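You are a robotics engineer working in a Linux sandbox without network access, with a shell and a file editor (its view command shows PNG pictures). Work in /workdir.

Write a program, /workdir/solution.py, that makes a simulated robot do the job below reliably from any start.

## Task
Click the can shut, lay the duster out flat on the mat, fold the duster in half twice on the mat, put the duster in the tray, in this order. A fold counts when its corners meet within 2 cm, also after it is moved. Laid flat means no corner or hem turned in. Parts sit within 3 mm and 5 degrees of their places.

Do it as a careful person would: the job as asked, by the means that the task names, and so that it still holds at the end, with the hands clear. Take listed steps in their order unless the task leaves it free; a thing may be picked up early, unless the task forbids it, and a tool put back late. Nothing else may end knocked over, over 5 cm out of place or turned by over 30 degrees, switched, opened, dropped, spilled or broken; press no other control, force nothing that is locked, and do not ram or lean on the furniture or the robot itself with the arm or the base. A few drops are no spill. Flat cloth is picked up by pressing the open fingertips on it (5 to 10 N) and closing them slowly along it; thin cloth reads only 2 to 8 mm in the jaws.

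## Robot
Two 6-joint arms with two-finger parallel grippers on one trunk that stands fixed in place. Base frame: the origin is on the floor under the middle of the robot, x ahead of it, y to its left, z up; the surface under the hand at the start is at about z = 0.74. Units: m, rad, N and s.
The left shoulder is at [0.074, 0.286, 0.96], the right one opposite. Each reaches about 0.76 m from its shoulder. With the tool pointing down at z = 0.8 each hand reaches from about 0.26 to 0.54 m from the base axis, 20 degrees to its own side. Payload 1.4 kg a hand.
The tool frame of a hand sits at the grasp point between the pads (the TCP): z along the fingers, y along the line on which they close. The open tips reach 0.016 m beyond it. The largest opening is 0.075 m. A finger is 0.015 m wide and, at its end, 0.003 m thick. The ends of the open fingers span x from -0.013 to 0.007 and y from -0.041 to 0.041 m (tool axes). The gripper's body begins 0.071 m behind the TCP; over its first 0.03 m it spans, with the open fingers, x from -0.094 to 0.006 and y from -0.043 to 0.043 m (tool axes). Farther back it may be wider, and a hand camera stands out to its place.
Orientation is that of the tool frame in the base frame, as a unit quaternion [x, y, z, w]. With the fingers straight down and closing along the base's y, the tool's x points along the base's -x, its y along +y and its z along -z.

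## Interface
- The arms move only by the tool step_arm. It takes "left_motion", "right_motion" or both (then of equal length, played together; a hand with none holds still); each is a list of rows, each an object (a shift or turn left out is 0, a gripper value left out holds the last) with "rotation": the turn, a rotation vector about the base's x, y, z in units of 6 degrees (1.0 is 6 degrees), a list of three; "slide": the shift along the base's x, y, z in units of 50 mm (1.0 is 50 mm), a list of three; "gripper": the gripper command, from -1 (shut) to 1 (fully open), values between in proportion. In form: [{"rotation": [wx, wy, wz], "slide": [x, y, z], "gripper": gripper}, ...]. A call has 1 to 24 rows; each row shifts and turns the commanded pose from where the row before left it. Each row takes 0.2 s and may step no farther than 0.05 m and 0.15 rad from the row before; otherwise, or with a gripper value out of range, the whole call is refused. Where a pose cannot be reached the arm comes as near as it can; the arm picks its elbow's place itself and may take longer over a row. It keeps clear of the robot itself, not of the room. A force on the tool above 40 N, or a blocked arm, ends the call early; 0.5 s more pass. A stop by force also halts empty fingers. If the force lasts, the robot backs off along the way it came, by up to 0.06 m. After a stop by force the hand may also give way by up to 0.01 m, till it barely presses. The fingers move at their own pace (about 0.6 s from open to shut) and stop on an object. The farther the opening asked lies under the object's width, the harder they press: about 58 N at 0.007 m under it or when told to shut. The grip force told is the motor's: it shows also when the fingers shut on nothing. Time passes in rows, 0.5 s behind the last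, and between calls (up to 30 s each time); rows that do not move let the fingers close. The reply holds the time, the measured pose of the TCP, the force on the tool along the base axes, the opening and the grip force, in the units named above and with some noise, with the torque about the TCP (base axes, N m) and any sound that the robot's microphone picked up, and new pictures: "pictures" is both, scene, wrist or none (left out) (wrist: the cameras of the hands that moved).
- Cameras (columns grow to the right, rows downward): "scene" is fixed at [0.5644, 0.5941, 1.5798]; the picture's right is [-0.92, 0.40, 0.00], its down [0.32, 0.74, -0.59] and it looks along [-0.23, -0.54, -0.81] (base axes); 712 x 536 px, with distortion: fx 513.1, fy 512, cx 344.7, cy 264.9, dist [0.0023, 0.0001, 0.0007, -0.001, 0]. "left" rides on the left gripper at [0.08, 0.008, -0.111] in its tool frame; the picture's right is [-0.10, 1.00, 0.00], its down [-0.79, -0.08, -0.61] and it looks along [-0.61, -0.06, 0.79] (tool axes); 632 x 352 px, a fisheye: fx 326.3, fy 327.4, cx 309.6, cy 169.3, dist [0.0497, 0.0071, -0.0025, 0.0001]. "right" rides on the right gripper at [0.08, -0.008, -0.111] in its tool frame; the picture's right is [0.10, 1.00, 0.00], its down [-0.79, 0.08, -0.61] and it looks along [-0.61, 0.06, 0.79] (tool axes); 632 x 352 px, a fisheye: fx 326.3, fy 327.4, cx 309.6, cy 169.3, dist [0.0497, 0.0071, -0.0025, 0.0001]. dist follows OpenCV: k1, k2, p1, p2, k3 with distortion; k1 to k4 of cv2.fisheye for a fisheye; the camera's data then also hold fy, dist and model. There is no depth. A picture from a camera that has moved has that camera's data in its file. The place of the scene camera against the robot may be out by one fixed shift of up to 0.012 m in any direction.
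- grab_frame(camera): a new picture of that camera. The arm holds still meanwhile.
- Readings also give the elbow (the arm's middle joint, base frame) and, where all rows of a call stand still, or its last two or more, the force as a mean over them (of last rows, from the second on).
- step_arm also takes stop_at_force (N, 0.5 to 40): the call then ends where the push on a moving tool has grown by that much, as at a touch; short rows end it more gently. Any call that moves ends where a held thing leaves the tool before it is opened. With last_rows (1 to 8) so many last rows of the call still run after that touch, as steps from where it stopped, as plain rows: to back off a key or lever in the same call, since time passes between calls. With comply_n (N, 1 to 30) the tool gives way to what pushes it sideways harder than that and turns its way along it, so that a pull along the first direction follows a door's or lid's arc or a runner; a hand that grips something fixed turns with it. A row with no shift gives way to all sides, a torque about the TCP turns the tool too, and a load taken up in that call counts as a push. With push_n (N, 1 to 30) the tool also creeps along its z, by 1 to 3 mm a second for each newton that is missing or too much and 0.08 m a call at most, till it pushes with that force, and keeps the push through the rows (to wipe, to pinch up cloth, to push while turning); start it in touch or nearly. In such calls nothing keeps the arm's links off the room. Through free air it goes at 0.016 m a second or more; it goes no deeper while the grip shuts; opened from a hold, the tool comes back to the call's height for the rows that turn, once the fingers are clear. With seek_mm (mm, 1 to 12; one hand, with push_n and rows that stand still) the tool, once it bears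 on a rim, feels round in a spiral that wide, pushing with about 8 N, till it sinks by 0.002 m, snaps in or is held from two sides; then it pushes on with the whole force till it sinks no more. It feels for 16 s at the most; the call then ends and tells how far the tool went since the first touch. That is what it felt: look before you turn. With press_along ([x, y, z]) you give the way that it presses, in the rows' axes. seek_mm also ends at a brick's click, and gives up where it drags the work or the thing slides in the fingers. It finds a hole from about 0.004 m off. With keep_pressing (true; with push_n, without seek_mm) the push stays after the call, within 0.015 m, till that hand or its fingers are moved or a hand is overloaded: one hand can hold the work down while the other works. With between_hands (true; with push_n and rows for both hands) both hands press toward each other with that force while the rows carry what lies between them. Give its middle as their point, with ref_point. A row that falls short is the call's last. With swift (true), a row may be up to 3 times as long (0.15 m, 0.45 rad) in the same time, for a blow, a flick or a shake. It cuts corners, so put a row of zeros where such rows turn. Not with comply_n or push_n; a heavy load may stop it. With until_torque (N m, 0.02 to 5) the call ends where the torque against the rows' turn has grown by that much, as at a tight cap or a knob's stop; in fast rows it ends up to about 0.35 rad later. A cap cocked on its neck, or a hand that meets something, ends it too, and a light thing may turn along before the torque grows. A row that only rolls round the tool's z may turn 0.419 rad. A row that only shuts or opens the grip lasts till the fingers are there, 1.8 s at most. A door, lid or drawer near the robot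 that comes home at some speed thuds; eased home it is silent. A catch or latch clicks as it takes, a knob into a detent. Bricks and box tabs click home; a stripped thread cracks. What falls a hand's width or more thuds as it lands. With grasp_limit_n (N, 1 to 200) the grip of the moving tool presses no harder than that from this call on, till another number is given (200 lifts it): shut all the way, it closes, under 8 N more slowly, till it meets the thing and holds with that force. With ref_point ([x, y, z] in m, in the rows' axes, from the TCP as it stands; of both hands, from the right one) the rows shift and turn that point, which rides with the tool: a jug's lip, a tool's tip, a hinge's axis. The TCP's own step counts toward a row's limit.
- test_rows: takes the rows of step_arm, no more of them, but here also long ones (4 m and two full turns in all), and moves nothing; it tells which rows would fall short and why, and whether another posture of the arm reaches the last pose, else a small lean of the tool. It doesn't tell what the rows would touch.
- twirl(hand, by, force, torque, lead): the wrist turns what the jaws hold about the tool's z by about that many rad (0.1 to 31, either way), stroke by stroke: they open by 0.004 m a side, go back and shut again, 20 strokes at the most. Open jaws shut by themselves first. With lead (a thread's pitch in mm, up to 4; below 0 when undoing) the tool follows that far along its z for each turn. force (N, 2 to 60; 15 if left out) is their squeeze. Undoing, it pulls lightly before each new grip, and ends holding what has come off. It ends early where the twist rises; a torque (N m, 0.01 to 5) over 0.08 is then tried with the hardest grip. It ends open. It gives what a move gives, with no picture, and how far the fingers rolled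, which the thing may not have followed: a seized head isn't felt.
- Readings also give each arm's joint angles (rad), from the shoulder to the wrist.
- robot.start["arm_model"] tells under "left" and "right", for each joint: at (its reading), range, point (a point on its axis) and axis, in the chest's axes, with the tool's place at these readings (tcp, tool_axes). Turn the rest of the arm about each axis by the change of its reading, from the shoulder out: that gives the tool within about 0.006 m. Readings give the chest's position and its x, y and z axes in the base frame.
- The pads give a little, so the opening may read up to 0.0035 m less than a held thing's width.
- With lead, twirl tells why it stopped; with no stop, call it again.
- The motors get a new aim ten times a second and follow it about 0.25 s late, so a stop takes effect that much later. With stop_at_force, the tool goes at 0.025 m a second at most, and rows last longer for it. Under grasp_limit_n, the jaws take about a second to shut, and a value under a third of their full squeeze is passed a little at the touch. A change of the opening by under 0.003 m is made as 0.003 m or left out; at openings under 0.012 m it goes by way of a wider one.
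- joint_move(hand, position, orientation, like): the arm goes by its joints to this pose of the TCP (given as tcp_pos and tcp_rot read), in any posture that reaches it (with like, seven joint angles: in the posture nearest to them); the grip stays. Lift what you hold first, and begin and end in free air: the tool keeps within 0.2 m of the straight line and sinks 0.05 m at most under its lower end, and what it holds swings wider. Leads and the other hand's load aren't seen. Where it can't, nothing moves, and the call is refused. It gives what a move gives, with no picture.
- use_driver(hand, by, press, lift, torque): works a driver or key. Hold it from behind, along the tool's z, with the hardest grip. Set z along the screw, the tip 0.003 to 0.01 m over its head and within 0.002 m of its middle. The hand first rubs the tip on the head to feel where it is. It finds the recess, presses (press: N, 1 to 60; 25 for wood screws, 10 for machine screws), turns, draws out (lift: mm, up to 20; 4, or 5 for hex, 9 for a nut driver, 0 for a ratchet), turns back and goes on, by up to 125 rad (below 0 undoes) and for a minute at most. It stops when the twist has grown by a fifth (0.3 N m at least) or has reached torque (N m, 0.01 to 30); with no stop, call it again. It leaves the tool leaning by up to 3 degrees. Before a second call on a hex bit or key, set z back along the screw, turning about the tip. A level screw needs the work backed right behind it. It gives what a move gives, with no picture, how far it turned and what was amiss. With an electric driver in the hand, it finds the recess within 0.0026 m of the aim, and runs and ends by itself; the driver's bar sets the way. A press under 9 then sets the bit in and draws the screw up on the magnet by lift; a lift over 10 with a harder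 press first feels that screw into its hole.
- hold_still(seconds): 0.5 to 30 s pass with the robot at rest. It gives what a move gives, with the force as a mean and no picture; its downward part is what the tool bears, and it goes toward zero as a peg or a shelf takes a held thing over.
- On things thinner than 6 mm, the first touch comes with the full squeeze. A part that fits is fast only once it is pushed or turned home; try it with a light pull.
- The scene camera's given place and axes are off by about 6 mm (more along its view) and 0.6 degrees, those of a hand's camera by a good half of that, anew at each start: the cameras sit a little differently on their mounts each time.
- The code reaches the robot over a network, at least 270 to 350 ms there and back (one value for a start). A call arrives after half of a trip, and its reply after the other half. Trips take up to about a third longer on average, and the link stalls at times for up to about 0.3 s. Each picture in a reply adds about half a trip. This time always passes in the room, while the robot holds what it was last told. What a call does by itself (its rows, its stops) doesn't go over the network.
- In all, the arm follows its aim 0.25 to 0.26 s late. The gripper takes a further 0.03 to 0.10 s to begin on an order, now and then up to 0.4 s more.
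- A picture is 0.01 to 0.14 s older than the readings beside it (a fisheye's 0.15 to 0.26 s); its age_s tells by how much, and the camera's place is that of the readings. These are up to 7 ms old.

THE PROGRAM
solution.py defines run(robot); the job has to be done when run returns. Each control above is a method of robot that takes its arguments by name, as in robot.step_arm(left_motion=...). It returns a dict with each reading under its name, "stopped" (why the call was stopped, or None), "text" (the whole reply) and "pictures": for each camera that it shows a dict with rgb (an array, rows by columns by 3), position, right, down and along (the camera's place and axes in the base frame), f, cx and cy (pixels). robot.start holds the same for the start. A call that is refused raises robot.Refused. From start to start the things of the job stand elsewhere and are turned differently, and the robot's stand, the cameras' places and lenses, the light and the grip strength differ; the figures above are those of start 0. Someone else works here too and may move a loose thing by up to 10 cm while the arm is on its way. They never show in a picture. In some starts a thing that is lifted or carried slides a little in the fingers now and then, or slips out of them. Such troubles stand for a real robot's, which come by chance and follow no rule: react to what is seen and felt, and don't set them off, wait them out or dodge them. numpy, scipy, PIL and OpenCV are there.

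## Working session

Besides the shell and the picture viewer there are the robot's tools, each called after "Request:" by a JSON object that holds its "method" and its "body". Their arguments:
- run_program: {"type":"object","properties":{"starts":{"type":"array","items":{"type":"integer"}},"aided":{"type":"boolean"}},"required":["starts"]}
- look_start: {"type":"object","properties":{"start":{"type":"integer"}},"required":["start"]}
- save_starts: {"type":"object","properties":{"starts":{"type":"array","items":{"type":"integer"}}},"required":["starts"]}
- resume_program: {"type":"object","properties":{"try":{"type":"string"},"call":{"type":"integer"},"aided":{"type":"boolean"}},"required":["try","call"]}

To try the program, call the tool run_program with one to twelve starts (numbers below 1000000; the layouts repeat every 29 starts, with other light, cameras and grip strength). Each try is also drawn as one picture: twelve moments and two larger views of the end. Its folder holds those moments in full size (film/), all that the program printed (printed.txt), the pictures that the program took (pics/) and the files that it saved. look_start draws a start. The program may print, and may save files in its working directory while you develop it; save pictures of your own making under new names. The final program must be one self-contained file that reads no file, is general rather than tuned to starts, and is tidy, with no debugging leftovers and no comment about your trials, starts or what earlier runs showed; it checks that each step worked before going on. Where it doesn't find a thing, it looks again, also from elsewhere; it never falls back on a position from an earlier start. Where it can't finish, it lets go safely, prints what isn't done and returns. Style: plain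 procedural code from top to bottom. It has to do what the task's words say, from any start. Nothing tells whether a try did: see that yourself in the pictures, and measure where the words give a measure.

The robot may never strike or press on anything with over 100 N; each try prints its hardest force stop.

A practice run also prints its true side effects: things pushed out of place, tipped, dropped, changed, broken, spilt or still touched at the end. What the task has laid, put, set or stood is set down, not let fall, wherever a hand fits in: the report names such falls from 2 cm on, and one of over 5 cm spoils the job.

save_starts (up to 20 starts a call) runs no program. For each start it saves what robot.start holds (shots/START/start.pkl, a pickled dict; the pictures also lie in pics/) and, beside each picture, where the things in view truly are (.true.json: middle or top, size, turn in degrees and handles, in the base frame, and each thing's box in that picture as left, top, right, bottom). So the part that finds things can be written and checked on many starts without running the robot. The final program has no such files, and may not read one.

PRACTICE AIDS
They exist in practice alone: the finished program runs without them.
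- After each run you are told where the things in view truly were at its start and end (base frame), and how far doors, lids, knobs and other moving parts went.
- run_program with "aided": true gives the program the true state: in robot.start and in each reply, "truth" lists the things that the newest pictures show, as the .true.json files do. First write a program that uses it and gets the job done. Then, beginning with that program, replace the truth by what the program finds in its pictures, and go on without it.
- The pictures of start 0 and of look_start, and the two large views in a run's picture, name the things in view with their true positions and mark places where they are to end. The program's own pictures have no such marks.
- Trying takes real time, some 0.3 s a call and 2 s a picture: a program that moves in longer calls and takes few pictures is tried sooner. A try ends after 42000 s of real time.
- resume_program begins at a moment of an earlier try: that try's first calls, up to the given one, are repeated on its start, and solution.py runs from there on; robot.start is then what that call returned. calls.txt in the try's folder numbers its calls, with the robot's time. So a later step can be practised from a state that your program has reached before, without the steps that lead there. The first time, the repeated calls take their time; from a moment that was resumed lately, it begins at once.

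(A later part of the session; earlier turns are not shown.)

```bash
cd /workdir/dev; cat cloth.py
```

```text
# ---------------------------------------------------------------- holding the duster

PRESS = {"push_n": 7, "press_along": [0, 0, -1]}
AWKWARD = 3.5
SPAN = 0.25


def obstacles(hand):
    """Posts on the can, the tray and the other hand."""
    other = OTHER[hand]
    return np.vstack([ring(S["can"], 0.03, 0.045), tray_posts(*S["tray"]), hand_points(*pose(other), opening(other))])


def facing(hand, xy, yaw, lean=0, width=0.04):
    """The cheapest way to stand on a point with the fingers facing about along yaw: its cost and the hand's turn."""
    p, posts, best = above(xy, 0.0), obstacles(hand), (np.inf, None)
    for off in (0, 15, -15, 30, -30, 45, -45):
        if abs(off) / 30 < best[0]:
            R = posed(hand, p, yaw + off, lean)[1]
            cost = (abs(off) / 30 + 4 * (1 + R[2, 2]) + 30 * max(0, 0.2 - margin(hand, p, R))
                    + 300 * max(0, 0.015 - clearance(hand_points(p, R, width), posts)))
            best = min(best, (cost, R), key=lambda choice: choice[0])
    return best


def pinch(hand, xy, R, width=0.04, level=0.008):
    """Press the open fingertips down, close them slowly and lift a little."""
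    if not lower(hand, above(xy, level), R, widths={hand: width}):
        return False
    grip([hand], [width] * 5, **PRESS)
    shut([hand], 6, **PRESS)
    z = height(hand) #dbg
    move({hand: (above(aim(hand)[0], 0.02), R)}, 0.012, rest=1)
    print(" pinch %s yaw %.0f lean %.0f z %.1f o %.1f" % (hand, heading(R[:, 1]) - 90, np.degrees(np.arcsin(-R[2, 0])), z * 1000, opening(hand) * 1000)) #dbg
    return holding([hand]) and opening(hand) > 0.0008


def take_corner(hand, corner, bite):
    """Pinch a corner this far in from its tip, after a close look at it; a miss is followed by a deeper bite."""
    for deeper in (0, 0.004, 0.008):
        cost, R = facing(hand, corner["point"], corner["inward"])
        if cost > AWKWARD:
            return False
        parts = duster_borders(hover(hand, corner["point"], R, 0.07, 0.04), corner["point"], 0.1)
        corner = outermost(parts, corner["inward"] + 180, corner["point"], 0.04)
        if corner is None:
            return False
        S["bite"][hand] = bite + deeper
        if pinch(hand, corner["point"] + S["bite"][hand] * direction(corner["inward"]), R):
            return True
    return False


def take_tip(hand, middle, tip):
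    """Creep up on a tip that stands out of the heap till the fingers catch its very end."""
    outward = unit(tip - middle)
    for distance in (0.14, 0.06):
        cost, R = facing(hand, tip + 0.01 * outward, heading(-outward), 20)
        if cost > AWKWARD:
            return False
        border, sure = duster_border(hover(hand, tip, R, distance), tip, 0.12, 0.012)
        near = border[sure & (np.linalg.norm(border - tip, axis=1) < 0.3 * distance)]
        if not len(near):
            return False
        tip = near[np.argmax(near @ outward)]
    ahead = unit(-R[:2, 0])
    if not lower(hand, above(tip - 0.014 * ahead, 0.004), R):
        return False
    for k in range(9):
        if shut([hand]) and opening(hand) > 0.0008:
            print(" crept", k, opening(hand)) #dbg
            return True
        grip([hand], [0.04])
        move({hand: (aim(hand)[0] + above(tip + (0.005 * k - 0.009) * ahead, 0.004) - pose(hand)[0], R)}, rest=1)
    return False


def sag(hand):
    """How far the hand hangs below its aim."""
    return max(-0.005, aim(hand)[0][2] - pose(hand)[0][2])


def side_by_side(middle, face, span, level, toe=35):
    """Poses for both hands, level and turned toward each other."""
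    return {hand: reaching(hand, above(middle + side * span / 2 * direction(face + 90), level + sag(hand)), tool(face - side * toe))
            for hand, side in SIDE.items()}


def sweep(start, face, span, stops, toe=35, **options):
    """Carry both hands side by side through stops: each a way ahead of the start and a height. True if both still hold."""
    paths, last = {hand: [] for hand in HANDS}, {hand: aim(hand) for hand in HANDS}
    for ahead, level in stops:
        goals = side_by_side(start + ahead * direction(face), face, span, level, toe)
        rows = max(len(line(hand, last[hand], goals[hand], 0.025)) for hand in HANDS)
        for hand in HANDS:
            paths[hand] += line(hand, last[hand], goals[hand], rows=rows)
        last = goals
    play({hand: path + [None] * 2 for hand, path in paths.items()}, **options)
    return holding(HANDS)


def carry(hand, start, way, yaw, stops, **options):
    """Take one hand through stops: each a way from the start and a height."""
    path, last = [], aim(hand)
    for ahead, level in stops:
        goal = reaching(hand, *posed(hand, above(start + ahead * way, level + sag(hand)), yaw))
        path, last = path + line(hand, last, goal, 0.018), goal
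    return play({hand: path + [None] * 2}, **options)


def release(hands, width=0.016):
    grip(hands, [width] * 3)
    move({hand: reaching(hand, aim(hand)[0] - 0.06 * aim(hand)[1][:, 2], aim(hand)[1]) for hand in hands}, 0.015)


def pat(corners):
    """Press corners that curl up flat; each is given as its tip and the way inward."""
    spots = {hand: tip + 0.012 * direction(inward) for hand, (tip, inward) in corners.items()}
    turns = {hand: facing(hand, spots[hand], inward, width=0) for hand, (tip, inward) in corners.items()}
    hands = [hand for hand in corners if turns[hand][0] < AWKWARD]
    if hands:
        travel({hand: (above(spots[hand], 0.05), turns[hand][1]) for hand in hands}, 0.06, {hand: 0 for hand in hands})
        if settle({hand: above(spots[hand], 0.042) for hand in hands}, 0.004):
            for hand in hands:
                grip([hand], [0] * 14, push_n=10, press_along=[0, 0, -1])
        shift(hands, 0.08 * UP, 0.02)


def spread(corners):
    """Undo the pinch at corners: stand astride the ridge that it left and open the fingers."""
    spots = {hand: c["point"] + 0.03 * direction(c["inward"]) for hand, c in corners.items()}
    turns = {hand: facing(hand, spots[hand], c["inward"], width=0.05) for hand, c in corners.items()}
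    hands = [hand for hand in corners if turns[hand][0] < AWKWARD]
    if hands:
        travel({hand: (above(spots[hand], 0.04), turns[hand][1]) for hand in hands}, 0.1, {hand: 0.02 for hand in hands})
        if settle({hand: above(spots[hand], 0.03) for hand in hands}, 0.003):
            for hand in hands:
                grip([hand], [0.02] * 11, **PRESS)
                grip([hand], [0.03, 0.04, 0.05] + [0.05] * 3, **PRESS)
        shift(hands, 0.08 * UP, 0.02)


def set_down():
    """Lower what the hands still hold of the duster, let go of it and draw the hands back."""
    hands = [hand for hand in HANDS if holding([hand])]
    if hands:
        move({hand: reaching(hand, above(aim(hand)[0], 0.015 + sag(hand)), aim(hand)[1]) for hand in hands}, 0.025, rest=1)
        release(hands)
    park()


# ---------------------------------------------------------------- laying the duster flat

def near_edge():
    return max(S["mat"][0] - S["mat"][3] + 0.02, 0.245)


def between_hands():
    return (aim("left")[0] + aim("right")[0])[:2] / 2


def find_duster(level=0.003):
    """With the hands out of the way, the duster's outline from the scene picture, or else from a hand's camera."""
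    set_down()
    centre, view = S["mat"][:2], look()
    can, score = find_disc(view, LID, S["can"], 0.15, 0.045)
    S["can"] = can if score > 0.35 else S["can"]
    border, sure = duster_border(view, centre + [0.02, 0], 0.48, level)
    for hand, spot in (("right", (0.05, -0.22)), ("left", (0, 0)), ("right", (0, -0.4)), ("left", (0, 0.3))):
        if area_of(border) > 0.06 and sure.mean() > 0.5:
            break
        seen = duster_border(overlook(hand, centre + spot), centre + spot, 0.3, level)
        border, sure = max((border, sure), seen, key=lambda found: area_of(found[0]))
        park([hand])
    return border, sure


def take_two(four):
    """Take the two near corners of a duster that lies mostly open."""
    face = heading(four[3]["tip"] - four[0]["tip"]) - 90
    return abs(wrap(face)) < 40 and all(take_corner(hand, dict(corner, inward=face - 45 * SIDE[hand]), 0.004)
                                        for hand, corner in (("right", four[0]), ("left", four[3])))


def take_one(border, sure, attempt):
    """Take a corner that lies clear, or else a tip of the heap, or else its middle; gives the hand that holds it."""
    middle = border.mean(0)
    corners = [(facing(hand, c["tip"], c["inward"])[0] + SIDE[hand] - 10 * min(c["hems"]), hand, c)
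               for c in corners_of(border, sure) if c["clean"] and area_of(border) > 0.55 for hand in HANDS]
    for _, hand, corner in sorted(corners, key=lambda choice: choice[0])[:2]:
        if take_corner(hand, corner, 0.008):
            return hand
        park()
    hand = min(HANDS, key=lambda hand: length(middle - shoulder(hand)[:2]) + 0.12 * SIDE[hand])
    seen = duster_border(overlook(hand, middle, 0.2), middle, 0.19, 0.015)[0] if area_of(border) < 0.33 else border
    if area_of(seen) < 0.06:
        return None
    middle = (seen.min(0) + seen.max(0)) / 2
    for turn in np.roll([-135, 180, -90, 135], -attempt)[:3]:
        if take_tip(hand, middle, seen[np.argmax(seen @ direction(turn * -SIDE[hand]))]):
            return hand
    cost, R = facing(hand, middle, heading(middle - shoulder(hand)[:2]))
    travel({hand: (above(middle, 0.08), R)}, 0.1, {hand: 0.04})
    return hand if cost < AWKWARD and pinch(hand, middle, R, level=0.03) else None


def trail(hand, start, way, yaw, stops):
    """Let the duster hang from one hand, then draw it onto the mat so that its lowest point, a corner, trails behind."""
    move({hand: reaching(hand, above(aim(hand)[0], max(0.2, height(hand))), aim(hand)[1])}, 0.03)
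    move({hand: posed(hand, above((start + aim(hand)[0][:2]) / 2, 0.42), yaw, 30, 70)}, 0.03)
    move({hand: posed(hand, above(start, 0.43), yaw, 30, 70)}, 0.03, rest=4)
    report(" hang") #dbg
    for along, level in stops:
        move({hand: posed(hand, above(start + along * direction(way), level), yaw, 20, 70)}, 0.025)
    return holding([hand])


def regrip(hand):
    """Lay the duster down away from the robot and take the corner that trails with the right hand."""
    start = np.array([0.3, S["mat"][1] - 0.05])
    trail(hand, start, 0, heading(start + [0.15, 0] - shoulder(hand)[:2]), [(0.0, 0.39), (0.08, 0.31), (0.25, 0.13), (0.3, 0.04)])
    tail = outermost([find_duster()], 180)
    print(" regrip", tail and (tail["tip"], round(tail["angle"]), tail["hems"])) #dbg
    return tail is not None and take_corner("right", tail, 0.008)


def take_hem(least):
    """Trail the duster from the right hand and, if it is long enough, take a hem near the trailing corner with the left."""
    start = np.array([S["mat"][0] / 2 + 0.19, min(S["mat"][1] + 0.13, 0.265)])
    if not trail("right", start, -100, 70, [(0.0, 0.39), (0.1, 0.32), (0.31, 0.13)]):
        return False
    spot, held = start - [0, 0.01], pose("right")[0][:2]
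    parts = duster_borders(hover("left", spot, posed("left", above(spot, 0.1), -80)[1], 0.17), spot, 0.19)
    tail = outermost(parts, 80)
    print(" tail", tail and (tail["tip"], round(tail["angle"]), tail["hems"], round(length(tail["point"] - held), 3))) #dbg
    if tail is None or length(tail["point"] - held) < least:
        return False
    side = 0 if tail["hems"][1] < 0.05 < tail["hems"][0] else 1
    border = np.vstack([border for border, _ in parts])
    spot = border[np.argmin(np.linalg.norm(border - tail["point"] - 0.06 * tail["ways"][side], axis=1))]
    inward = direction(heading(spot - tail["point"]) + (90, -90)[side])
    cost, R = facing("left", spot, heading(held - spot))
    if cost > AWKWARD:
        return False
    travel({"left": (above(spot + 0.012 * inward, 0.04), R)}, 0.06, {"left": 0.04})
    return any(pinch("left", spot + bite * inward, R) for bite in (0.012, 0.018))


def take_neighbour():
    """Hang the duster between a corner and the far hem, lay the corner that hangs lowest on the mat and take it instead of the hem."""
    start = np.array([near_edge(), S["mat"][1]])
    sweep(start, 0, 0.26, [(0.06, 0.2)], 60)
    sweep(start, 0, 0.3, [(0.0, 0.27)], 60)
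    if not sweep(start, 0, 0.3, [(0.0, 0.24), (0.1, 0.17), (0.27, 0.05)], 50):
        return False
    move({"left": reaching("left", aim("left")[0] - 0.03 * UP, aim("left")[1])}, 0.015, rest=1)
    grip(["left"], [0.02, 0.04, 0.04])
    spot, held = start + [0.07, 0], pose("right")[0][:2]
    corner = outermost(duster_borders(hover("left", spot, posed("left", above(spot, 0.1), -30)[1], 0.16), spot, 0.19), 170)
    print(" next", corner and (corner["tip"], round(corner["angle"]), corner["hems"], round(length(corner["tip"] - held), 3))); report(" wedge") #dbg
    return corner is not None and length(corner["point"] - held) > 0.17 and take_corner("left", corner, 0.008)


def open_out(hand):
    """From any hold on the duster, work on till the hands hold two neighbouring corners."""
    for least in (0.29, 0.26, 0.24):
        if hand == "right" and take_hem(least):
            return take_neighbour()
        park([OTHER[hand]])
        if not (holding([hand]) and regrip(hand)):
            return False
        hand = "right"
    return False


def lay_out(span):
    """Let the duster hang from two corners far out, then draw it flat onto the mat toward the robot."""
    start = np.array([max(S["mat"][0] - S["mat"][3] + 0.025, 0.25), S["mat"][1] + 0.005])
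    far = next((ahead for ahead in np.arange(0.43, 0.3, -0.01)
                if min(margin(hand, *goal) for hand, goal in side_by_side(start + [ahead, 0], 0, span, 0.32).items()) > 0.15), 0.3)
    sweep(between_hands(), 0, span - 0.03, [(0.03, 0.15)])
    sweep(start, 0, span - 0.01, [(0.14, 0.35)])
    if sweep(start, 0, span, [(far - 0.03, 0.35), (far, 0.32)]):
        report(" hang3 far %.2f" % far) #dbg
        sweep(start, 0, span, [(far - 0.02, 0.295), (far - 0.15, 0.215), (0.13, 0.095)])
        sweep(start, 0, span, [(0.06, 0.035), (0.0, 0.01)])


def lies_flat(border, least):
    four, sides = four_corners(border)
    print("flat? %.3f" % area_of(border), sides, [(round(c["angle"]), round(c["blunt"] * 1000)) for c in four], "%.3f" % beyond_mat(border)); report(" truly t=%.0f" % S["reply"]["time"]) #dbg
    return (area_of(border) > least and sides.min() > 0.93 * HEM * np.sqrt(least) and beyond_mat(border) < 0.006
            and all(c["blunt"] < 0.008 and c["angle"] < 112 for c in four))


def lay_flat():
    """Work the duster open till it lies flat on the mat; gives its corners, or None."""
    passes, laid = 0, 0
    for attempt in range(7):
        border, sure = find_duster()
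        if not len(border):
            continue
        four, sides = four_corners(border)
        if area_of(border) > 0.86:
            lies_flat(border, 0.9) #dbg
            spread({"right": four[0], "left": four[3]})
            border, sure = find_duster()
            four, sides = four_corners(border)
        if lies_flat(border, max(0.9, 0.94 - 0.01 * laid)):
            return four
        if area_of(border) > (0.6, 0.6, 0.8, 0.86, 1.1)[passes] and 0.2 < sides[0] < 0.33 and take_two(four):
            passes, laid = passes + 1, laid + 1
            lay_out(np.clip(sides[0] + 0.01, 0.25, 0.275))
        else:
            passes = 1
            hand = take_one(*(find_duster() if area_of(border) > 0.6 else (border, sure)), attempt)
            if hand and open_out(hand):
                laid += 1
                lay_out(0.26)
    return None
```

```bash
cd /workdir/dev; cat fold.py; cat see.py
```

```text
# ---------------------------------------------------------------- folding


def lower_corner(view, hand, face):
    """The corner of the lower layer on this hand's side, or None."""
    side, held = SIDE[hand], on_plane(view, project(view, pose(hand)[0]))[0]
    tips = [c for c in corners_in(view, pose(hand)[0][:2], 0.11) if abs(wrap(c["inward"] - face + 45 * side)) < 30
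            and 60 < c["angle"] < 125 and min(c["hems"]) > 0.02 and length(c["point"] - held) > 0.022]
    print(" lower", hand, [(c["tip"], round(c["angle"]), round(c["blunt"] * 1000)) for c in tips]) #dbg
    return min(tips, key=lambda c: c["tip"] @ direction(face - 45 * side))["tip"] if tips else None


def fold_once(four):
    """Hang the duster from two corners, lay its lower half on the mat and bring the held corners back onto the other two."""
    if not take_two(four):
        return False
    start, face = np.array([max(0.305, S["mat"][0] - S["mat"][3] + 0.035), S["mat"][1] + 0.008]), 0.0
    sweep(between_hands(), face, SPAN, [(0.06, 0.15), (0.08, 0.31)])
    sweep(start, face, SPAN, [(-0.03, 0.31)])
    pairs("hang") #dbg
    sweep(start, face, SPAN, [(-0.035, 0.26), (0.045, 0.19), (0.215, 0.09), (0.14, 0.075)])
    tips = {hand: None for hand in HANDS}
    for ahead in (0.08, 0.05, 0.02):
        if not sweep(start, face, SPAN, [(ahead, 0.04)], pictures="wrist"):
            return False
        seen = views()
        for hand in HANDS:
            tip = lower_corner(seen[hand], hand, face)
            tips[hand] = tips[hand] if tip is None else tip
        if all(tip is not None for tip in tips.values()):
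            break
    else:
        return False
    pairs("back") #dbg
    face = heading(tips["left"] - tips["right"]) - 90
    inward = {hand: face - 45 * side for hand, side in SIDE.items()}
    spots = {hand: tips[hand] + (S["bite"][hand] + 0.002) * direction(inward[hand]) for hand in HANDS}
    middle = (spots["left"] + spots["right"]) / 2
    sweep(middle, face, SPAN, [(0.012, 0.03)])
    settle({hand: above(middle + side * SPAN / 2 * direction(face + 90), 0.012) for hand, side in SIDE.items()}, 0.003, 2)
    pairs("down") #dbg
    settle({hand: above(spots[hand], 0.008) for hand in HANDS}, 0.003, 2)
    show("over"); pairs("over") #dbg
    release(HANDS)
    pairs("released") #dbg
    pat({hand: (tips[hand], inward[hand]) for hand in HANDS})
    return True


def find_strip():
    """The middles of the right and left ends of the duster, if it lies folded once on the mat."""
    border, sure = find_duster()
    four, sides = four_corners(border)
    print("strip? %.3f" % area_of(border), sides, four and [(round(c["angle"]), round(c["blunt"] * 1000)) for c in four]); pairs(" truly") #dbg
    if not (0.44 < area_of(border) < 0.54 and sides[::2].min() > 0.265 and np.abs(sides[1::2] - HEM / 2).max() < 0.018 and beyond_mat(border) < 0.01):
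        return None
    return (four[0]["tip"] + four[1]["tip"]) / 2, (four[2]["tip"] + four[3]["tip"]) / 2


def find_end(spot, inward, yaw):
    """Look at an end of the folded duster from above; gives its right and left corners, seen from outside, or None."""
    view = hover("left", spot - 0.035 * direction(yaw), posed("left", above(spot, 0.1), yaw)[1], 0.13, OPEN)
    ends = []
    for side in (-1, 1):
        near = spot + side * HEM / 4 * direction(inward + 90)
        tips = [c["tip"] for c in corners_in(view, spot, 0.14, 0.004) if abs(wrap(c["inward"] - inward + 45 * side)) < 30
                and 55 < c["angle"] < 125 and max(c["hems"]) > 0.02 and length(c["tip"] - near) < 0.03]
        ends.append(min(tips, key=lambda tip: tip @ direction(inward - 45 * side), default=near))
    print(" end", ends) #dbg
    return ends


def scoop(hand, spot, inward, yaw, wide, tilt):
    """With one finger on the mat before an edge and one on the cloth, push all layers up between the two."""
    way, drop = direction(inward), wide / 2 * np.radians(tilt)
    start, slant = spot + (wide / 2 - 0.008) * way, rot(-np.radians(tilt) * np.r_[direction(inward + 90), 0])
    R = easiest(hand, above(start, 0), (slant @ tool(yaw, lean) for lean in range(0, 40, 3)))[1]
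    travel({hand: (above(start - 0.004 * way, 0.05), R)}, 0.06, {hand: wide})
    if not lower(hand, above(start, 0.008 + drop), R):
        return False
    grip([hand], [wide] * 5, **PRESS)
    for width in (2 / 3 * wide, wide / 3, 0):
        behind = (start - pose(hand)[0][:2]) @ way
        move({hand: (aim(hand)[0] + np.r_[behind * way, -drop / 3], R)}, 0.004, {hand: width}, rest=2, **PRESS)
    shut([hand], 1)
    print(" scoop %.1f z %.1f o %.1f" % ((pose(hand)[0][:2] - spot) @ way * 1000, height(hand) * 1000, opening(hand) * 1000)) #dbg
    return holding([hand])


def fold_again(right, left):
    """Take the strip's right end by its middle, carry it over onto the left end and stroke its hem out."""
    hand, face = "left", heading(left - right)
    (d, c), (b, a) = find_end(left, face + 180, face - 90), find_end(right, face, face - 90)
    inward, onward = heading(a - b) - 90, heading(d - c) - 90
    if not scoop(hand, (a + b) / 2, inward, inward - 90, 0.07, 6):
        return False
    start = pose(hand)[0][:2]
    end = d + (start - a) @ unit(b - a) * unit(c - d)
    way, far, half = unit(end - start), length(end - start), HEM / 2
    carry(hand, start, way, inward - 90, [(0.02, 0.05)], pictures="wrist")
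    pairs("lifted") #dbg
    carry(hand, start, way, onward - 90, [(0.07, 0.08), (0.11, 0.085), (far - 0.1, 0.07)])
    short = 0.075
    for _ in range(4):
        shift([hand], above(end - short * way, 0.028) - pose(hand)[0], 0.012, rest=2, pictures="wrist")
        border, sure = duster_border(hand_view(hand), end - half * way, 0.12, 0.008)
        crease = border[sure & (np.abs((border - end) @ direction(onward + 90)) < 0.05)]
        spare = ((end - crease) @ way).max() - half if len(crease) else 0.0
        short = (end - pose(hand)[0][:2]) @ way
        print(" spare %.1f short %.1f z %.1f" % (spare * 1000, short * 1000, height(hand) * 1000)); pairs("coming") #dbg
        if spare < 0.003 or short < 0.015:
            break
        short = max(0.01, short - 1.5 * spare)
    if not holding([hand]):
        return False
    grip([hand], [0.03] * 4)
    shift([hand], np.r_[0.04 * way, 0.01], 0.01)
    pairs("open") #dbg
    pat({hand: (d, onward - 135)})
    return True


def find_square():
    """The corner where the duster's four corners lie, if it lies folded twice on the mat."""
    border, sure = find_duster()
    four, sides = four_corners(border)
    print("square? %.3f" % area_of(border), sides, four and [(round(c["angle"]), round(c["blunt"] * 1000)) for c in four]); pairs(" truly") #dbg
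    return four if 0.21 < area_of(border) < 0.3 and np.abs(sides - HEM / 2).max() < 0.025 else None


def find_corner(hand, tip, inward, level):
    """A closer look at the corner where the four layers end."""
    view = hover(hand, tip + 0.02 * direction(inward), posed(hand, above(tip, 0.1), inward + 45)[1], 0.12, OPEN)
    tips = [c["tip"] for c in corners_in(view, tip, 0.14, level) if length(c["tip"] - tip) < 0.04 and abs(wrap(c["inward"] - inward)) < 40]
    return min(tips, key=lambda found: found @ direction(inward), default=tip)


def stow(four):
    """Scoop up the folded duster next to its corners, let it hang and draw it into the tray."""
    hand, (middle, turn) = "left", S["tray"]
    tips = np.array([c["tip"] for c in four])
    face = heading(tips[1] + tips[2] - tips[0] - tips[3])
    spot, inward = tips[3] + 0.03 * direction(face), face - 90
    border, sure = duster_border(hover(hand, spot, posed(hand, above(spot, 0.1), face)[1], 0.12, 0.07), spot, 0.1, 0.008)
    edge = (border - spot)[sure & (np.abs((border - spot) @ direction(face)) < 0.015)] @ direction(inward)
    spot = spot + np.clip(edge.min() if len(edge) else 0.0, -0.015, 0.015) * direction(inward)
    if not scoop(hand, spot, inward, face, 0.07, 10):
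        return False
    pairs("scooped") #dbg
    start, way = pose(hand)[0][:2], direction(face - 60)
    carry(hand, start, way, face, [(0.015, 0.05)], pictures="wrist")
    carry(hand, start, way, face, [(0.06, 0.125), (0.11, 0.22)], pictures="wrist")
    pairs("lifted") #dbg
    face = wrap(turn, 90)
    way = direction(face - 60)
    middle = middle - 0.012 * direction(face + 90)
    carry(hand, middle, way, face, [(0.0, 0.23), (0.085, 0.22)], pictures="wrist")
    carry(hand, middle, way, face, [(0.085, 0.19), (0.035, 0.135), (-0.025, 0.075)], pictures="wrist")
    carry(hand, middle, way, face, [(-0.063, 0.028)], pictures="wrist")
    pairs("down") #dbg
    grip([hand], [0.03] * 4)
    shift([hand], np.r_[0.02 * direction(face + 90), 0.025], 0.01)
    pairs("open") #dbg
    tip = find_corner(hand, middle + HEM / 8 ** 0.5 * direction(face + 135), face - 45, 0.018)
    print(" corner", tip) #dbg
    pat({hand: (tip, face - 45)})
    return True


# ---------------------------------------------------------------- seeing the duster

HEM = 0.297
STEP = 0.002


def covered(view):
    """The pixels that the robot itself fills."""
    log = view["log"]
    mask = tidy((np.ptp(log, axis=2) < 0.22) & (log.max(2) < 4.3), 5).astype(np.uint8)
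    if view["name"] == "scene":
        return mask
    points = project(view, hand_points(*to_true(view["name"], view["pivot"], view["tool"]), view["opening"]))
    fingers = points[:30].reshape(5, 2, 3, 2)
    for part in (fingers[:, 0], fingers[:, 1], fingers[4]):
        cv2.fillConvexPoly(mask, cv2.convexHull(part.reshape(-1, 2).astype(np.int32)), 1)
    return cv2.dilate(mask, np.ones((9, 9), np.uint8))


def duster_borders(view, centre, half, level=0.003):
    """The outlines of the duster's visible parts, largest first: points anticlockwise in even steps, and which are not hidden."""
    cell = 0.0015 if half > 0.2 else 0.001
    grid, log, seen = overhead(view, centre, half, level, cell)
    hidden = ~seen | (overhead(dict(view, log=covered(view)), centre, half, level, cell)[1] > 0)
    hidden[[0, -1]] = hidden[:, [0, -1]] = True
    hidden = cv2.dilate(hidden.astype(np.uint8), np.ones((5, 5), np.uint8)) > 0
    borders = []
    for part in blobs(tidy(colour(log, "yellow") & seen), 0.0005 / cell ** 2):
        columns, rows = max(cv2.findContours(part.astype(np.uint8), cv2.RETR_EXTERNAL, cv2.CHAIN_APPROX_NONE)[0], key=len)[:, 0].T
        points = sum(np.roll(grid[rows, columns], k, axis=0) for k in (-1, 0, 1)) / 3
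        walked = np.r_[0, np.cumsum(np.linalg.norm(np.diff(points, axis=0), axis=1))]
        picks = np.searchsorted(walked, np.arange(0, walked[-1], STEP))
        if cv2.contourArea(points.astype(np.float32), True) < 0:
            picks = picks[::-1]
        borders.append((points[picks], ~hidden[rows, columns][picks]))
    return borders


def duster_border(view, centre, half, level=0.003):
    return (duster_borders(view, centre, half, level) or [(np.zeros((0, 2)), np.zeros(0, bool))])[0]


def hem_from(border, sure, start, way):
    """The straight stretch of outline that leaves a point: a point on it, its direction and its length."""
    found = border[start], unit(border[(start + 10 * way) % len(border)] - border[start]), 0.0
    for reach in (0.025, 0.04, 0.06, 0.08, 0.12, 0.16, 0.2, 0.25):
        picks = (start + way * np.arange(4, int(reach / STEP))) % len(border)
        middle = border[picks].mean(0)
        along, across = np.linalg.svd(border[picks] - middle, full_matrices=False)[2]
        if not sure[picks].all() or np.abs((border[picks] - middle) @ across).max() > 0.002 + 0.025 * reach:
            break
        found = (middle, along * np.sign(along @ found[1]), reach) if reach < 0.1 else found[:2] + (reach,)
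    return found


def corners_of(border, sure):
    """The outline's tips. Ways and hems are the directions and straight lengths to the right and left, seen from outside."""
    ahead, behind = np.roll(border, -10, axis=0) - border, np.roll(border, 10, axis=0) - border
    angles = np.degrees(np.arctan2(behind[:, 1], behind[:, 0]) - np.arctan2(ahead[:, 1], ahead[:, 0])) % 360
    sharpest = np.min([np.roll(angles, k) for k in range(-7, 8)], axis=0) if len(border) else angles
    corners = []
    for i in np.nonzero((angles == sharpest) & (angles < 140) & sure)[0]:
        (a, right, hem_a), (b, left, hem_b) = hem_from(border, sure, i, 1), hem_from(border, sure, i, -1)
        angle, tip = (heading(left) - heading(right)) % 360, border[i]
        if 60 < angle < 120 and min(hem_a, hem_b) > 0:
            tip = a + right * np.linalg.solve(np.c_[right, -left], b - a)[0]
        blunt = np.linalg.norm(border - tip, axis=1).min()
        corners.append({"tip": tip, "point": border[i], "angle": angle, "inward": heading(right) + angle / 2, "ways": (right, left),
                        "hems": (hem_a, hem_b), "blunt": blunt, "clean": abs(angle - 90) < 15 and min(hem_a, hem_b) > 0.03 and blunt < 0.008})
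    return corners


def corners_in(view, centre, half, level=0.003):
    return [corner for part in duster_borders(view, centre, half, level) for corner in corners_of(*part)]


def area_of(border):
    """An outline's area as a share of the whole duster's."""
    return cv2.contourArea(border.astype(np.float32)) / HEM ** 2 if len(border) else 0.0


def corner_at(border, sure, point, inward):
    """The corner at a point of an outline; where the outline is round, a blunt one stands in."""
    near = [c for c in corners_of(border, sure) if length(c["point"] - point) < 0.012 and abs(wrap(c["inward"] - inward)) < 50]
    blunt = {"tip": point, "point": point, "angle": 180, "inward": inward, "ways": (direction(inward - 45), direction(inward + 45)),
             "hems": (0, 0), "blunt": 0.02, "clean": False}
    return min(near, key=lambda c: length(c["point"] - point), default=blunt)


def outermost(parts, outward, centre=(0, 0), reach=np.inf):
    """The visible corner that stands out farthest in a direction, within reach of a point, or None."""
    found = []
    for border, sure in parts:
        points = border[sure & (np.linalg.norm(border - centre, axis=1) < reach)]
        if len(points):
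            found.append(corner_at(border, sure, points[np.argmax(points @ direction(outward))], outward + 180))
    return max(found, key=lambda c: c["point"] @ direction(outward), default=None)


def four_corners(border, face=0.0):
    """The outline's corners toward near right, far right, far left and near left, and the sides that end at them."""
    four = [outermost([(border, np.ones(len(border), bool))], face + outward) for outward in (-135, -45, 45, 135)]
    return four, np.array([length(four[k]["tip"] - four[k - 1]["tip"]) for k in range(4)])


def beyond_mat(border):
    """How far an outline reaches over the mat's edge."""
    x, y, turn, a, b = S["mat"]
    return float((np.abs((border - [x, y]) @ rot([0, 0, turn])[:2, :2]) - [a, b]).max())
```

```bash
cd /workdir/dev; cat things.py; cat dbg.py; cat e33.py; cat e34.py; cat ed.py
```

```text
# ---------------------------------------------------------------- finding things

CAN = {"colour": "yellow", "radius": 0.0255, "height": 0.038}
LID = {"colour": "greenish", "radius": 0.0285, "height": 0.012}
TRAY_SIDE, TRAY_HEIGHT = 0.225, 0.03


def ring_mean(image, inner, outer):
    steps = np.arange(-int(outer), int(outer) + 1)
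    far = np.hypot(*np.meshgrid(steps, steps))
    kernel = ((far >= inner) & (far <= outer)).astype(np.float32)
    return cv2.filter2D(image.astype(np.float32), -1, kernel / kernel.sum())


def find_disc(view, disc, centre, reach, level=None):
    """The middle of a round top within reach of a point, and how much of its rim shows (0 to 1)."""
    cell = 0.002 if reach > 0.2 else 0.001 if reach > 0.03 else 0.0005
    level, place = level or disc["height"], camera_pose(view)[0]
    grid, log, seen = overhead(view, centre, reach + disc["radius"] + 0.02, level, cell)
    log = cv2.GaussianBlur(log, (0, 0), 0.8)
    toward, drop = (place[:2] - centre[:2]) / cell, disc["height"] / (place[2] - TABLE - level + disc["height"])
    gx, gy = (cv2.Sobel(log, -1, *order) / (8000 * cell) for order in ((0, 1), (1, 0)))
    radius, score = disc["radius"] / cell, np.zeros(seen.shape, np.float32)
    for angle in range(0, 180, 6):
        c, s = direction(angle)
        edge = np.linalg.norm(c * gx + s * gy, axis=2) - np.linalg.norm(c * gy - s * gx, axis=2)
        edge = (np.clip(edge, 0, None) / (np.abs(edge) + 0.04) * seen).astype(np.float32)
        for spoke in (radius * direction(angle), -radius * direction(angle)):
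            foot = reach < 0.03 and (toward - spoke) @ spoke > 0
            rims = [(spoke, 0.4), (spoke + drop * (toward - spoke), 0.6)] if foot else [(spoke, 1.0)]
            for (x, y), weight in rims:
                score += weight / 60 * cv2.warpAffine(edge, np.float32([[1, 0, -y], [0, 1, -x]]), edge.shape)
    paint = colour(log, disc["colour"]) & seen
    score *= (ring_mean(paint, 0, 0.85 * radius) > 0.45) & (np.linalg.norm(grid - centre[:2], axis=2) < reach)
    if disc is CAN:
        score *= 1 - ring_mean(paint, 1.15 * radius, 1.35 * radius)
    best = np.unravel_index(score.argmax(), score.shape)
    near = np.clip(score - 0.85 * score[best], 0, None) * (np.linalg.norm(grid - grid[best], axis=2) < 0.005) + 1e-12
    return np.tensordot(near, grid, 2) / near.sum(), float(score[best])


def find_tray(view):
    """The tray's middle and turn, or None if the view does not show all of it."""
    cell, centre = 0.002, S["mat"][:2] + [0, 0.25]
    grid, foot, _ = overhead(view, centre, 0.36, 0.002, cell)
    _, rim, seen = overhead(view, centre, 0.36, TRAY_HEIGHT, cell)
    for part in blobs(tidy(colour(foot, "blue") & colour(rim, "blue") & seen), 0.01 / cell ** 2):
        middle, size, turn = cv2.minAreaRect(grid[part].astype(np.float32))
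        if np.abs(np.array(size) - TRAY_SIDE).max() < 0.022:
            return np.array(middle), wrap(turn, 90)
    return None


def ring(centre, radius, top):
    return np.array([above(centre + radius * direction(a), top) for a in range(0, 360, 15)])


def clutter(view, centre, reach):
    """Posts on the coloured things that lie round a point."""
    grid, log, seen = overhead(view, centre, reach, 0.005, 0.003)
    mask = tidy((np.ptp(log, axis=2) > 0.45) & (log.max(2) > 4) & ~colour(log, "green") & seen, 2)
    return np.c_[grid[mask], np.where(colour(log, "yellow")[mask], TABLE + 0.06, TABLE + 0.03)][::2]


def hand_view(hand):
    return views()[hand] if hand in S["reply"].get("pictures", {}) else look(hand)


def viewpoint(xy, R, distance):
    return above(xy, 0.0) - distance * R[:, 2] + 0.5 * max(0, distance - 0.06) * R[:, 0]


def hover(hand, xy, R, distance, width=OPEN):
    """Look at a point from this far back along the fingers."""
    travel({hand: reaching(hand, viewpoint(xy, R, distance), R)}, 0.1, {hand: width}, pictures="wrist")
    return hand_view(hand)


def overlook(hand, xy, distance=0.26):
    """Look down on a point from high up, leaning no more than the arm needs."""
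    turns = [tool(heading(xy - shoulder(hand)[:2]) + off, pitch) for pitch in range(0, 45, 5) for off in (0, -45, 45, -90, 90)]
    return hover(hand, xy, max(turns, key=lambda R: min(0.2, margin(hand, viewpoint(xy, R, distance), R))), distance)


def search(disc, hand):
    """Find a disc in the scene picture, or else by sweeping the hand's camera over the table."""
    centre = S["mat"][:2] + [0, -0.2]
    xy, score = find_disc(look(), disc, centre, 0.4)
    for spot in centre + [(-0.08, -0.05), (0.06, -0.05), (-0.08, -0.25), (0.0, 0.12)]:
        if score > 0.35:
            break
        xy, score = find_disc(overlook(hand, spot, 0.2), disc, spot, 0.22)
    return xy if score > 0.35 else None


def search_tray():
    """Find the tray in the scene picture, or else from high above with the left hand's camera."""
    tray = find_tray(look())
    for dx, dy in ((0.0, 0.3), (-0.06, 0.25), (0.06, 0.35)):
        if tray is None:
            tray = find_tray(overlook("left", S["mat"][:2] + [dx, dy]))
    return tray


def tray_posts(middle, turn):
    along = np.linspace(-1, 1, 21)[:, None]
    return np.array([above(xy, TRAY_HEIGHT) for a in turn + np.arange(0, 360, 90)
                     for xy in middle + TRAY_SIDE / 2 * (direction(a) + along * direction(a + 90))])
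import time, pickle, os
np.set_printoptions(precision=3, suppress=True, linewidth=170)
T0 = time.time()
def truth(name="duster"):
    for cam in ("scene", "right", "left"):
        g = S["robot"].grab_frame(camera=cam); r = [t for t in g["truth"] if t["name"] == name]
        if cam == "scene": LAST[:] = [g["pictures"][cam]]
        if r: return r[0]
    return {"centre": None}
def frame():
    m = np.array([t for t in S["robot"].start["truth"] if t["name"] == "mat"][0]["top"]) if "off" not in S else None
    if m is not None: S["off"] = m
    return lambda p: np.r_[S["mat"][:2], 0] + (np.array(p) - S["off"] * [1, 1, 0]) @ rot([0, 0, S["mat"][2]]).T
def cloth(tag=""):
    t = truth(); c = frame()(t["own_corners"])
    d = [round(float(np.linalg.norm(c[i] - c[j])), 3) for i, j in [(0, 1), (1, 2), (2, 3), (3, 0), (0, 2), (1, 3)]]
    print("%.0f" % S["reply"]["time"], tag, c.round(3).tolist(), t["lies_open"], t["top_z"], d)
    return c
def show(tag, hands=HANDS):
    r = S["reply"]
    print("%.0f %s" % (r["time"], tag), *["%s p%s aim%s f%s o%.4f" % (h[0], pose(h)[0], aim(h)[0], r[h + "_wrist_force"], r[h + "_opening"]) for h in hands], (r["stopped"] or "")[24:90])
def keep():
    pickle.dump({k: v for k, v in S.items() if k not in ("robot", "reply")}, open("state.pkl", "wb"))
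def restore(robot, name):
    begin(robot); a = S["aim"]
    S.update(pickle.load(open("/workdir/runs/%s/state.pkl" % name, "rb"))); S["aim"] = a
def both(x,yc,w,h,yaw=25,step=0.025,least=15,**o):
    move({hd: posed(hd,above((x,yc+w/2*SIDE[hd]),h),-yaw*SIDE[hd],least,65) for hd in HANDS},step,**o)
def note(tag):
    c = frame()(truth()["own_corners"]); 
    print("%.0f"%S["reply"]["time"], tag, (c*100).round(0).astype(int).tolist(), *["%s%s %.1f"%(h[0],(pose(h)[0]*100).round(0).astype(int).tolist(),opening(h)*1000) for h in HANDS if opening(h)<0.03])
    return c
def dists(c): return [round(length(c[i]-c[j])*100) for i,j in [(0,1),(1,2),(2,3),(3,0),(0,2),(1,3)]]
def startno(): return int(os.getcwd().split('start')[-1])
def true_corners(): return frame()(truth()['own_corners'])
def report(tag):
    t=truth(); c=frame()(t['own_corners']); print(tag,'open %.2f top %.3f'%(t['lies_open'],t['top_z']),dists(c)); return c,frame()(t['centre']),t['lies_open']
import sys
_play=play
def play(paths,widths=None,**o):
    ok=_play(paths,widths,**o); r=S['reply']; f=sys._getframe(1); names=[]
    while f and len(names)<3:
        if f.f_code.co_name not in ('move','shift','grip','<genexpr>'): names.append(f.f_code.co_name)
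        f=f.f_back
    with open('log.txt','a') as out:
        print('%.0f'%r['time'],'<'.join(names[:2]),*['%s %s d%s y%.0f p%.0f r%.1f f%s o%.1f'%(h[0],np.round((pose(h)[0]-TABLE*UP)*1000).astype(int),np.round((aim(h)[0]-pose(h)[0])*1000).astype(int),heading(pose(h)[1][:,1])-90,np.degrees(np.arcsin(-pose(h)[1][2,0])),np.degrees(np.arcsin(pose(h)[1][2,1])),np.round(r[h+'_wrist_force']).astype(int),opening(h)*1000) for h in paths],'STOP '+r['stopped'][:110] if r['stopped'] else '',r.get('heard') or '',*[l[:150] for l in r['text'].split('\n') if not l.startswith(('left_','right_','left joints','right joints','time','chest','stopped','heard')) and 'picture' not in l and l.strip()],file=out)
    return ok
def pairs(tag):
    t=truth(); c=frame()(t['own_corners']); print(tag,'open %.2f top %.3f'%(t['lies_open'],t['top_z']),((c-TABLE*UP)*1000).round().astype(int).tolist(),[round(length(c[i]-c[j])*1000) for i,j in [(0,1),(1,2),(2,3),(3,0),(0,2),(1,3)]]); return c
import builtins
def print(*a,file=None):
    if file is not None: return builtins.print(*a,file=file)
    with open('notes.txt','a') as out: builtins.print(*a,file=out)
LAST=[]; COUNT=[0]
def shot(tag):
    v=make_view('scene',S['reply'],LAST[0]); size=315; c=S['mat'][:2]+[-0.01,0.03]; g=np.linspace(0.25,-0.25,size); X,Y=np.meshgrid(c[0]+g,c[1]+g,indexing='ij')
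    px=project(v,np.c_[X.ravel(),Y.ravel(),np.full(X.size,TABLE+0.003)]).reshape(size,size,2); COUNT[0]+=1
    cv2.imwrite('s%03d_%s.jpg'%(COUNT[0],tag.strip().replace(' ','_').replace('?','')),sample(v['rgb'],px)[:,:,::-1]); return COUNT[0]
def report(tag):
    t=truth(); c=frame()(t['own_corners']); print('#%d'%shot('%s %.2f'%(tag,t['lies_open'])),tag.strip(),'%.2f'%t['lies_open'],dists(c),'z',np.round((c[:,2]-TABLE)*100).astype(int)); return c
def pairs(tag):
    t=truth(); c=frame()(t['own_corners']); print('#%d'%shot(tag),tag.strip(),'%.2f'%t['lies_open'],((c-TABLE*UP)*1000).round().astype(int).tolist(),sorted(round(length(c[i]-c[j])*1000) for i,j in [(0,1),(1,2),(2,3),(3,0),(0,2),(1,3)])); return c
def mark(tag):
    print('== %s t=%.0f'%(tag,S['reply']['time'])); keep()
def mark(tag):
    print('== %s t=%.0f'%(tag,S['reply']['time'])); keep()
def run(robot):
    begin(robot); survey(); frame()
    ok=close_can(); mark('can %s'%ok)
    if not ok: return
    park(); clear_mat(); mark('tray')
    flat=lay_flat(); mark('flat %s'%bool(flat))
    if flat and fold_once(flat):
        ends=find_strip(); mark('once')
        if ends and fold_again(*ends):
            c=find_square(); mark('twice')
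            if c and stow(c):
                set_down(); mark('stowed'); pairs('stowed')
    set_down(); keep()
def lay_variant(span, toe, fast, low=0.012):
    start = np.array([max(S["mat"][0] - S["mat"][3] + 0.025, 0.25)+(0.025 if toe>80 else 0), S["mat"][1] + 0.005])
    far = next((ahead for ahead in np.arange(0.38, 0.28, -0.01)
                if min(margin(hand, *goal) for hand, goal in side_by_side(start + [ahead, 0], 0, span, 0.3, toe).items()) > 0.15), 0.28)
    sweep(between_hands(), 0, span - 0.02, [(0.03, 0.15)], toe)
    sweep(start, 0, span - 0.005, [(far-0.27, 0.32)], toe)
    report('hang')
    if fast:
        goals=[side_by_side(start+[a,0],0,span-0.005,l,toe) for a,l in [(far-0.135,0.32),(far,0.3),(far-0.07,0.18),(far-0.17,0.11)]]
        ok=play({h:[g[h] for g in goals]+[None] for h in HANDS},swift=True)
    else:
        sweep(start, 0, span, [(far, 0.3), (far-0.01,0.27 if toe>80 else 0.25), (far - 0.15, 0.19 if toe>80 else 0.17), (0.13, 0.095)], toe)
    ok=sweep(start, 0, span, [(0.06, 0.04), (0.0, low)], toe)
    report('lay %s%d'%('F' if fast else 'S',toe)); return ok
def take_end(hand, corner, face, along):
    side=SIDE[hand]
    for deeper in (0,0.005):
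        R=posed(hand,above(corner['point']+[0.02,0],0),face-90*side)[1]
        parts = duster_borders(hover(hand, corner["point"]+0.01*direction(face), R, 0.08, 0.06), corner["point"], 0.1)
        corner = outermost(parts, face+135*side, corner["point"], 0.05)
        if corner is None: return False
        if pinch(hand, corner['tip']+(along+deeper)*direction(face)+0.01*direction(face-90*side),R): return True
def run(robot):
    begin(robot); survey(); frame(); park(); S['can']=search(CAN,'right'); clear_mat(); mark('tray')
    hand=take_one(*find_duster(),0)
    if not (hand=='right' and take_hem(0.2) and take_neighbour()): return set_down()
    for toe,fast in ((35,1),(35,0),(65,1),(10,1),(35,1)):
        if not lay_variant(0.255,toe,fast): break
    b,_=find_duster(); four,_=four_corners(b); report('free')
    if area_of(b)<0.6: return
    spread({"right": four[0], "left": four[3]})
    for along in (0.026,0.014)[::1 if startno()%2 else -1]:
        b,_=find_duster(); four,_=four_corners(b); report('before'); mark('along %.3f'%along)
        face=heading(four[3]['tip']-four[0]['tip'])-90
        if not (take_end('right',four[0],face,along) and take_end('left',four[3],face,along)): continue
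        span=length(pose('left')[0]-pose('right')[0]); print('span %.3f'%span); grip(HANDS,[0],pictures='wrist')
        for fast in (0,1):
            lay_variant(min(span+0.01,0.272),90,fast,0.025)
        grip(HANDS,[0.04]*4,pictures='wrist'); shift(HANDS,np.array([-0.025,0,0.005]),0.01); shift(HANDS,0.05*UP,pictures='wrist')
        set_down(); report('after %.3f'%along)
    set_down(); keep()
import re
def sub(f,a,b,cnt=1):
    s=open(f).read(); assert a in s,(f,a); open(f,'w').write(s.replace(a,b,cnt))
def _find(s,name):
    m=re.search(r'^def %s\(.*?(?=\n\n\n(?:def |# ---)|\n*\Z)'%name,s,re.S|re.M); assert m,name; return m
def put(f,name,text):
    s=open(f).read(); m=_find(s,name); open(f,'w').write(s[:m.start()]+text.strip('\n')+s[m.end():])
def cut(f,name):
    s=open(f).read(); m=_find(s,name); open(f,'w').write(s[:m.start()-3]+s[m.end():]); return m.group(0)
def after(f,name,text):
    s=open(f).read(); m=_find(s,name); open(f,'w').write(s[:m.end()]+'\n\n\n'+text.strip('\n')+s[m.end():])
```

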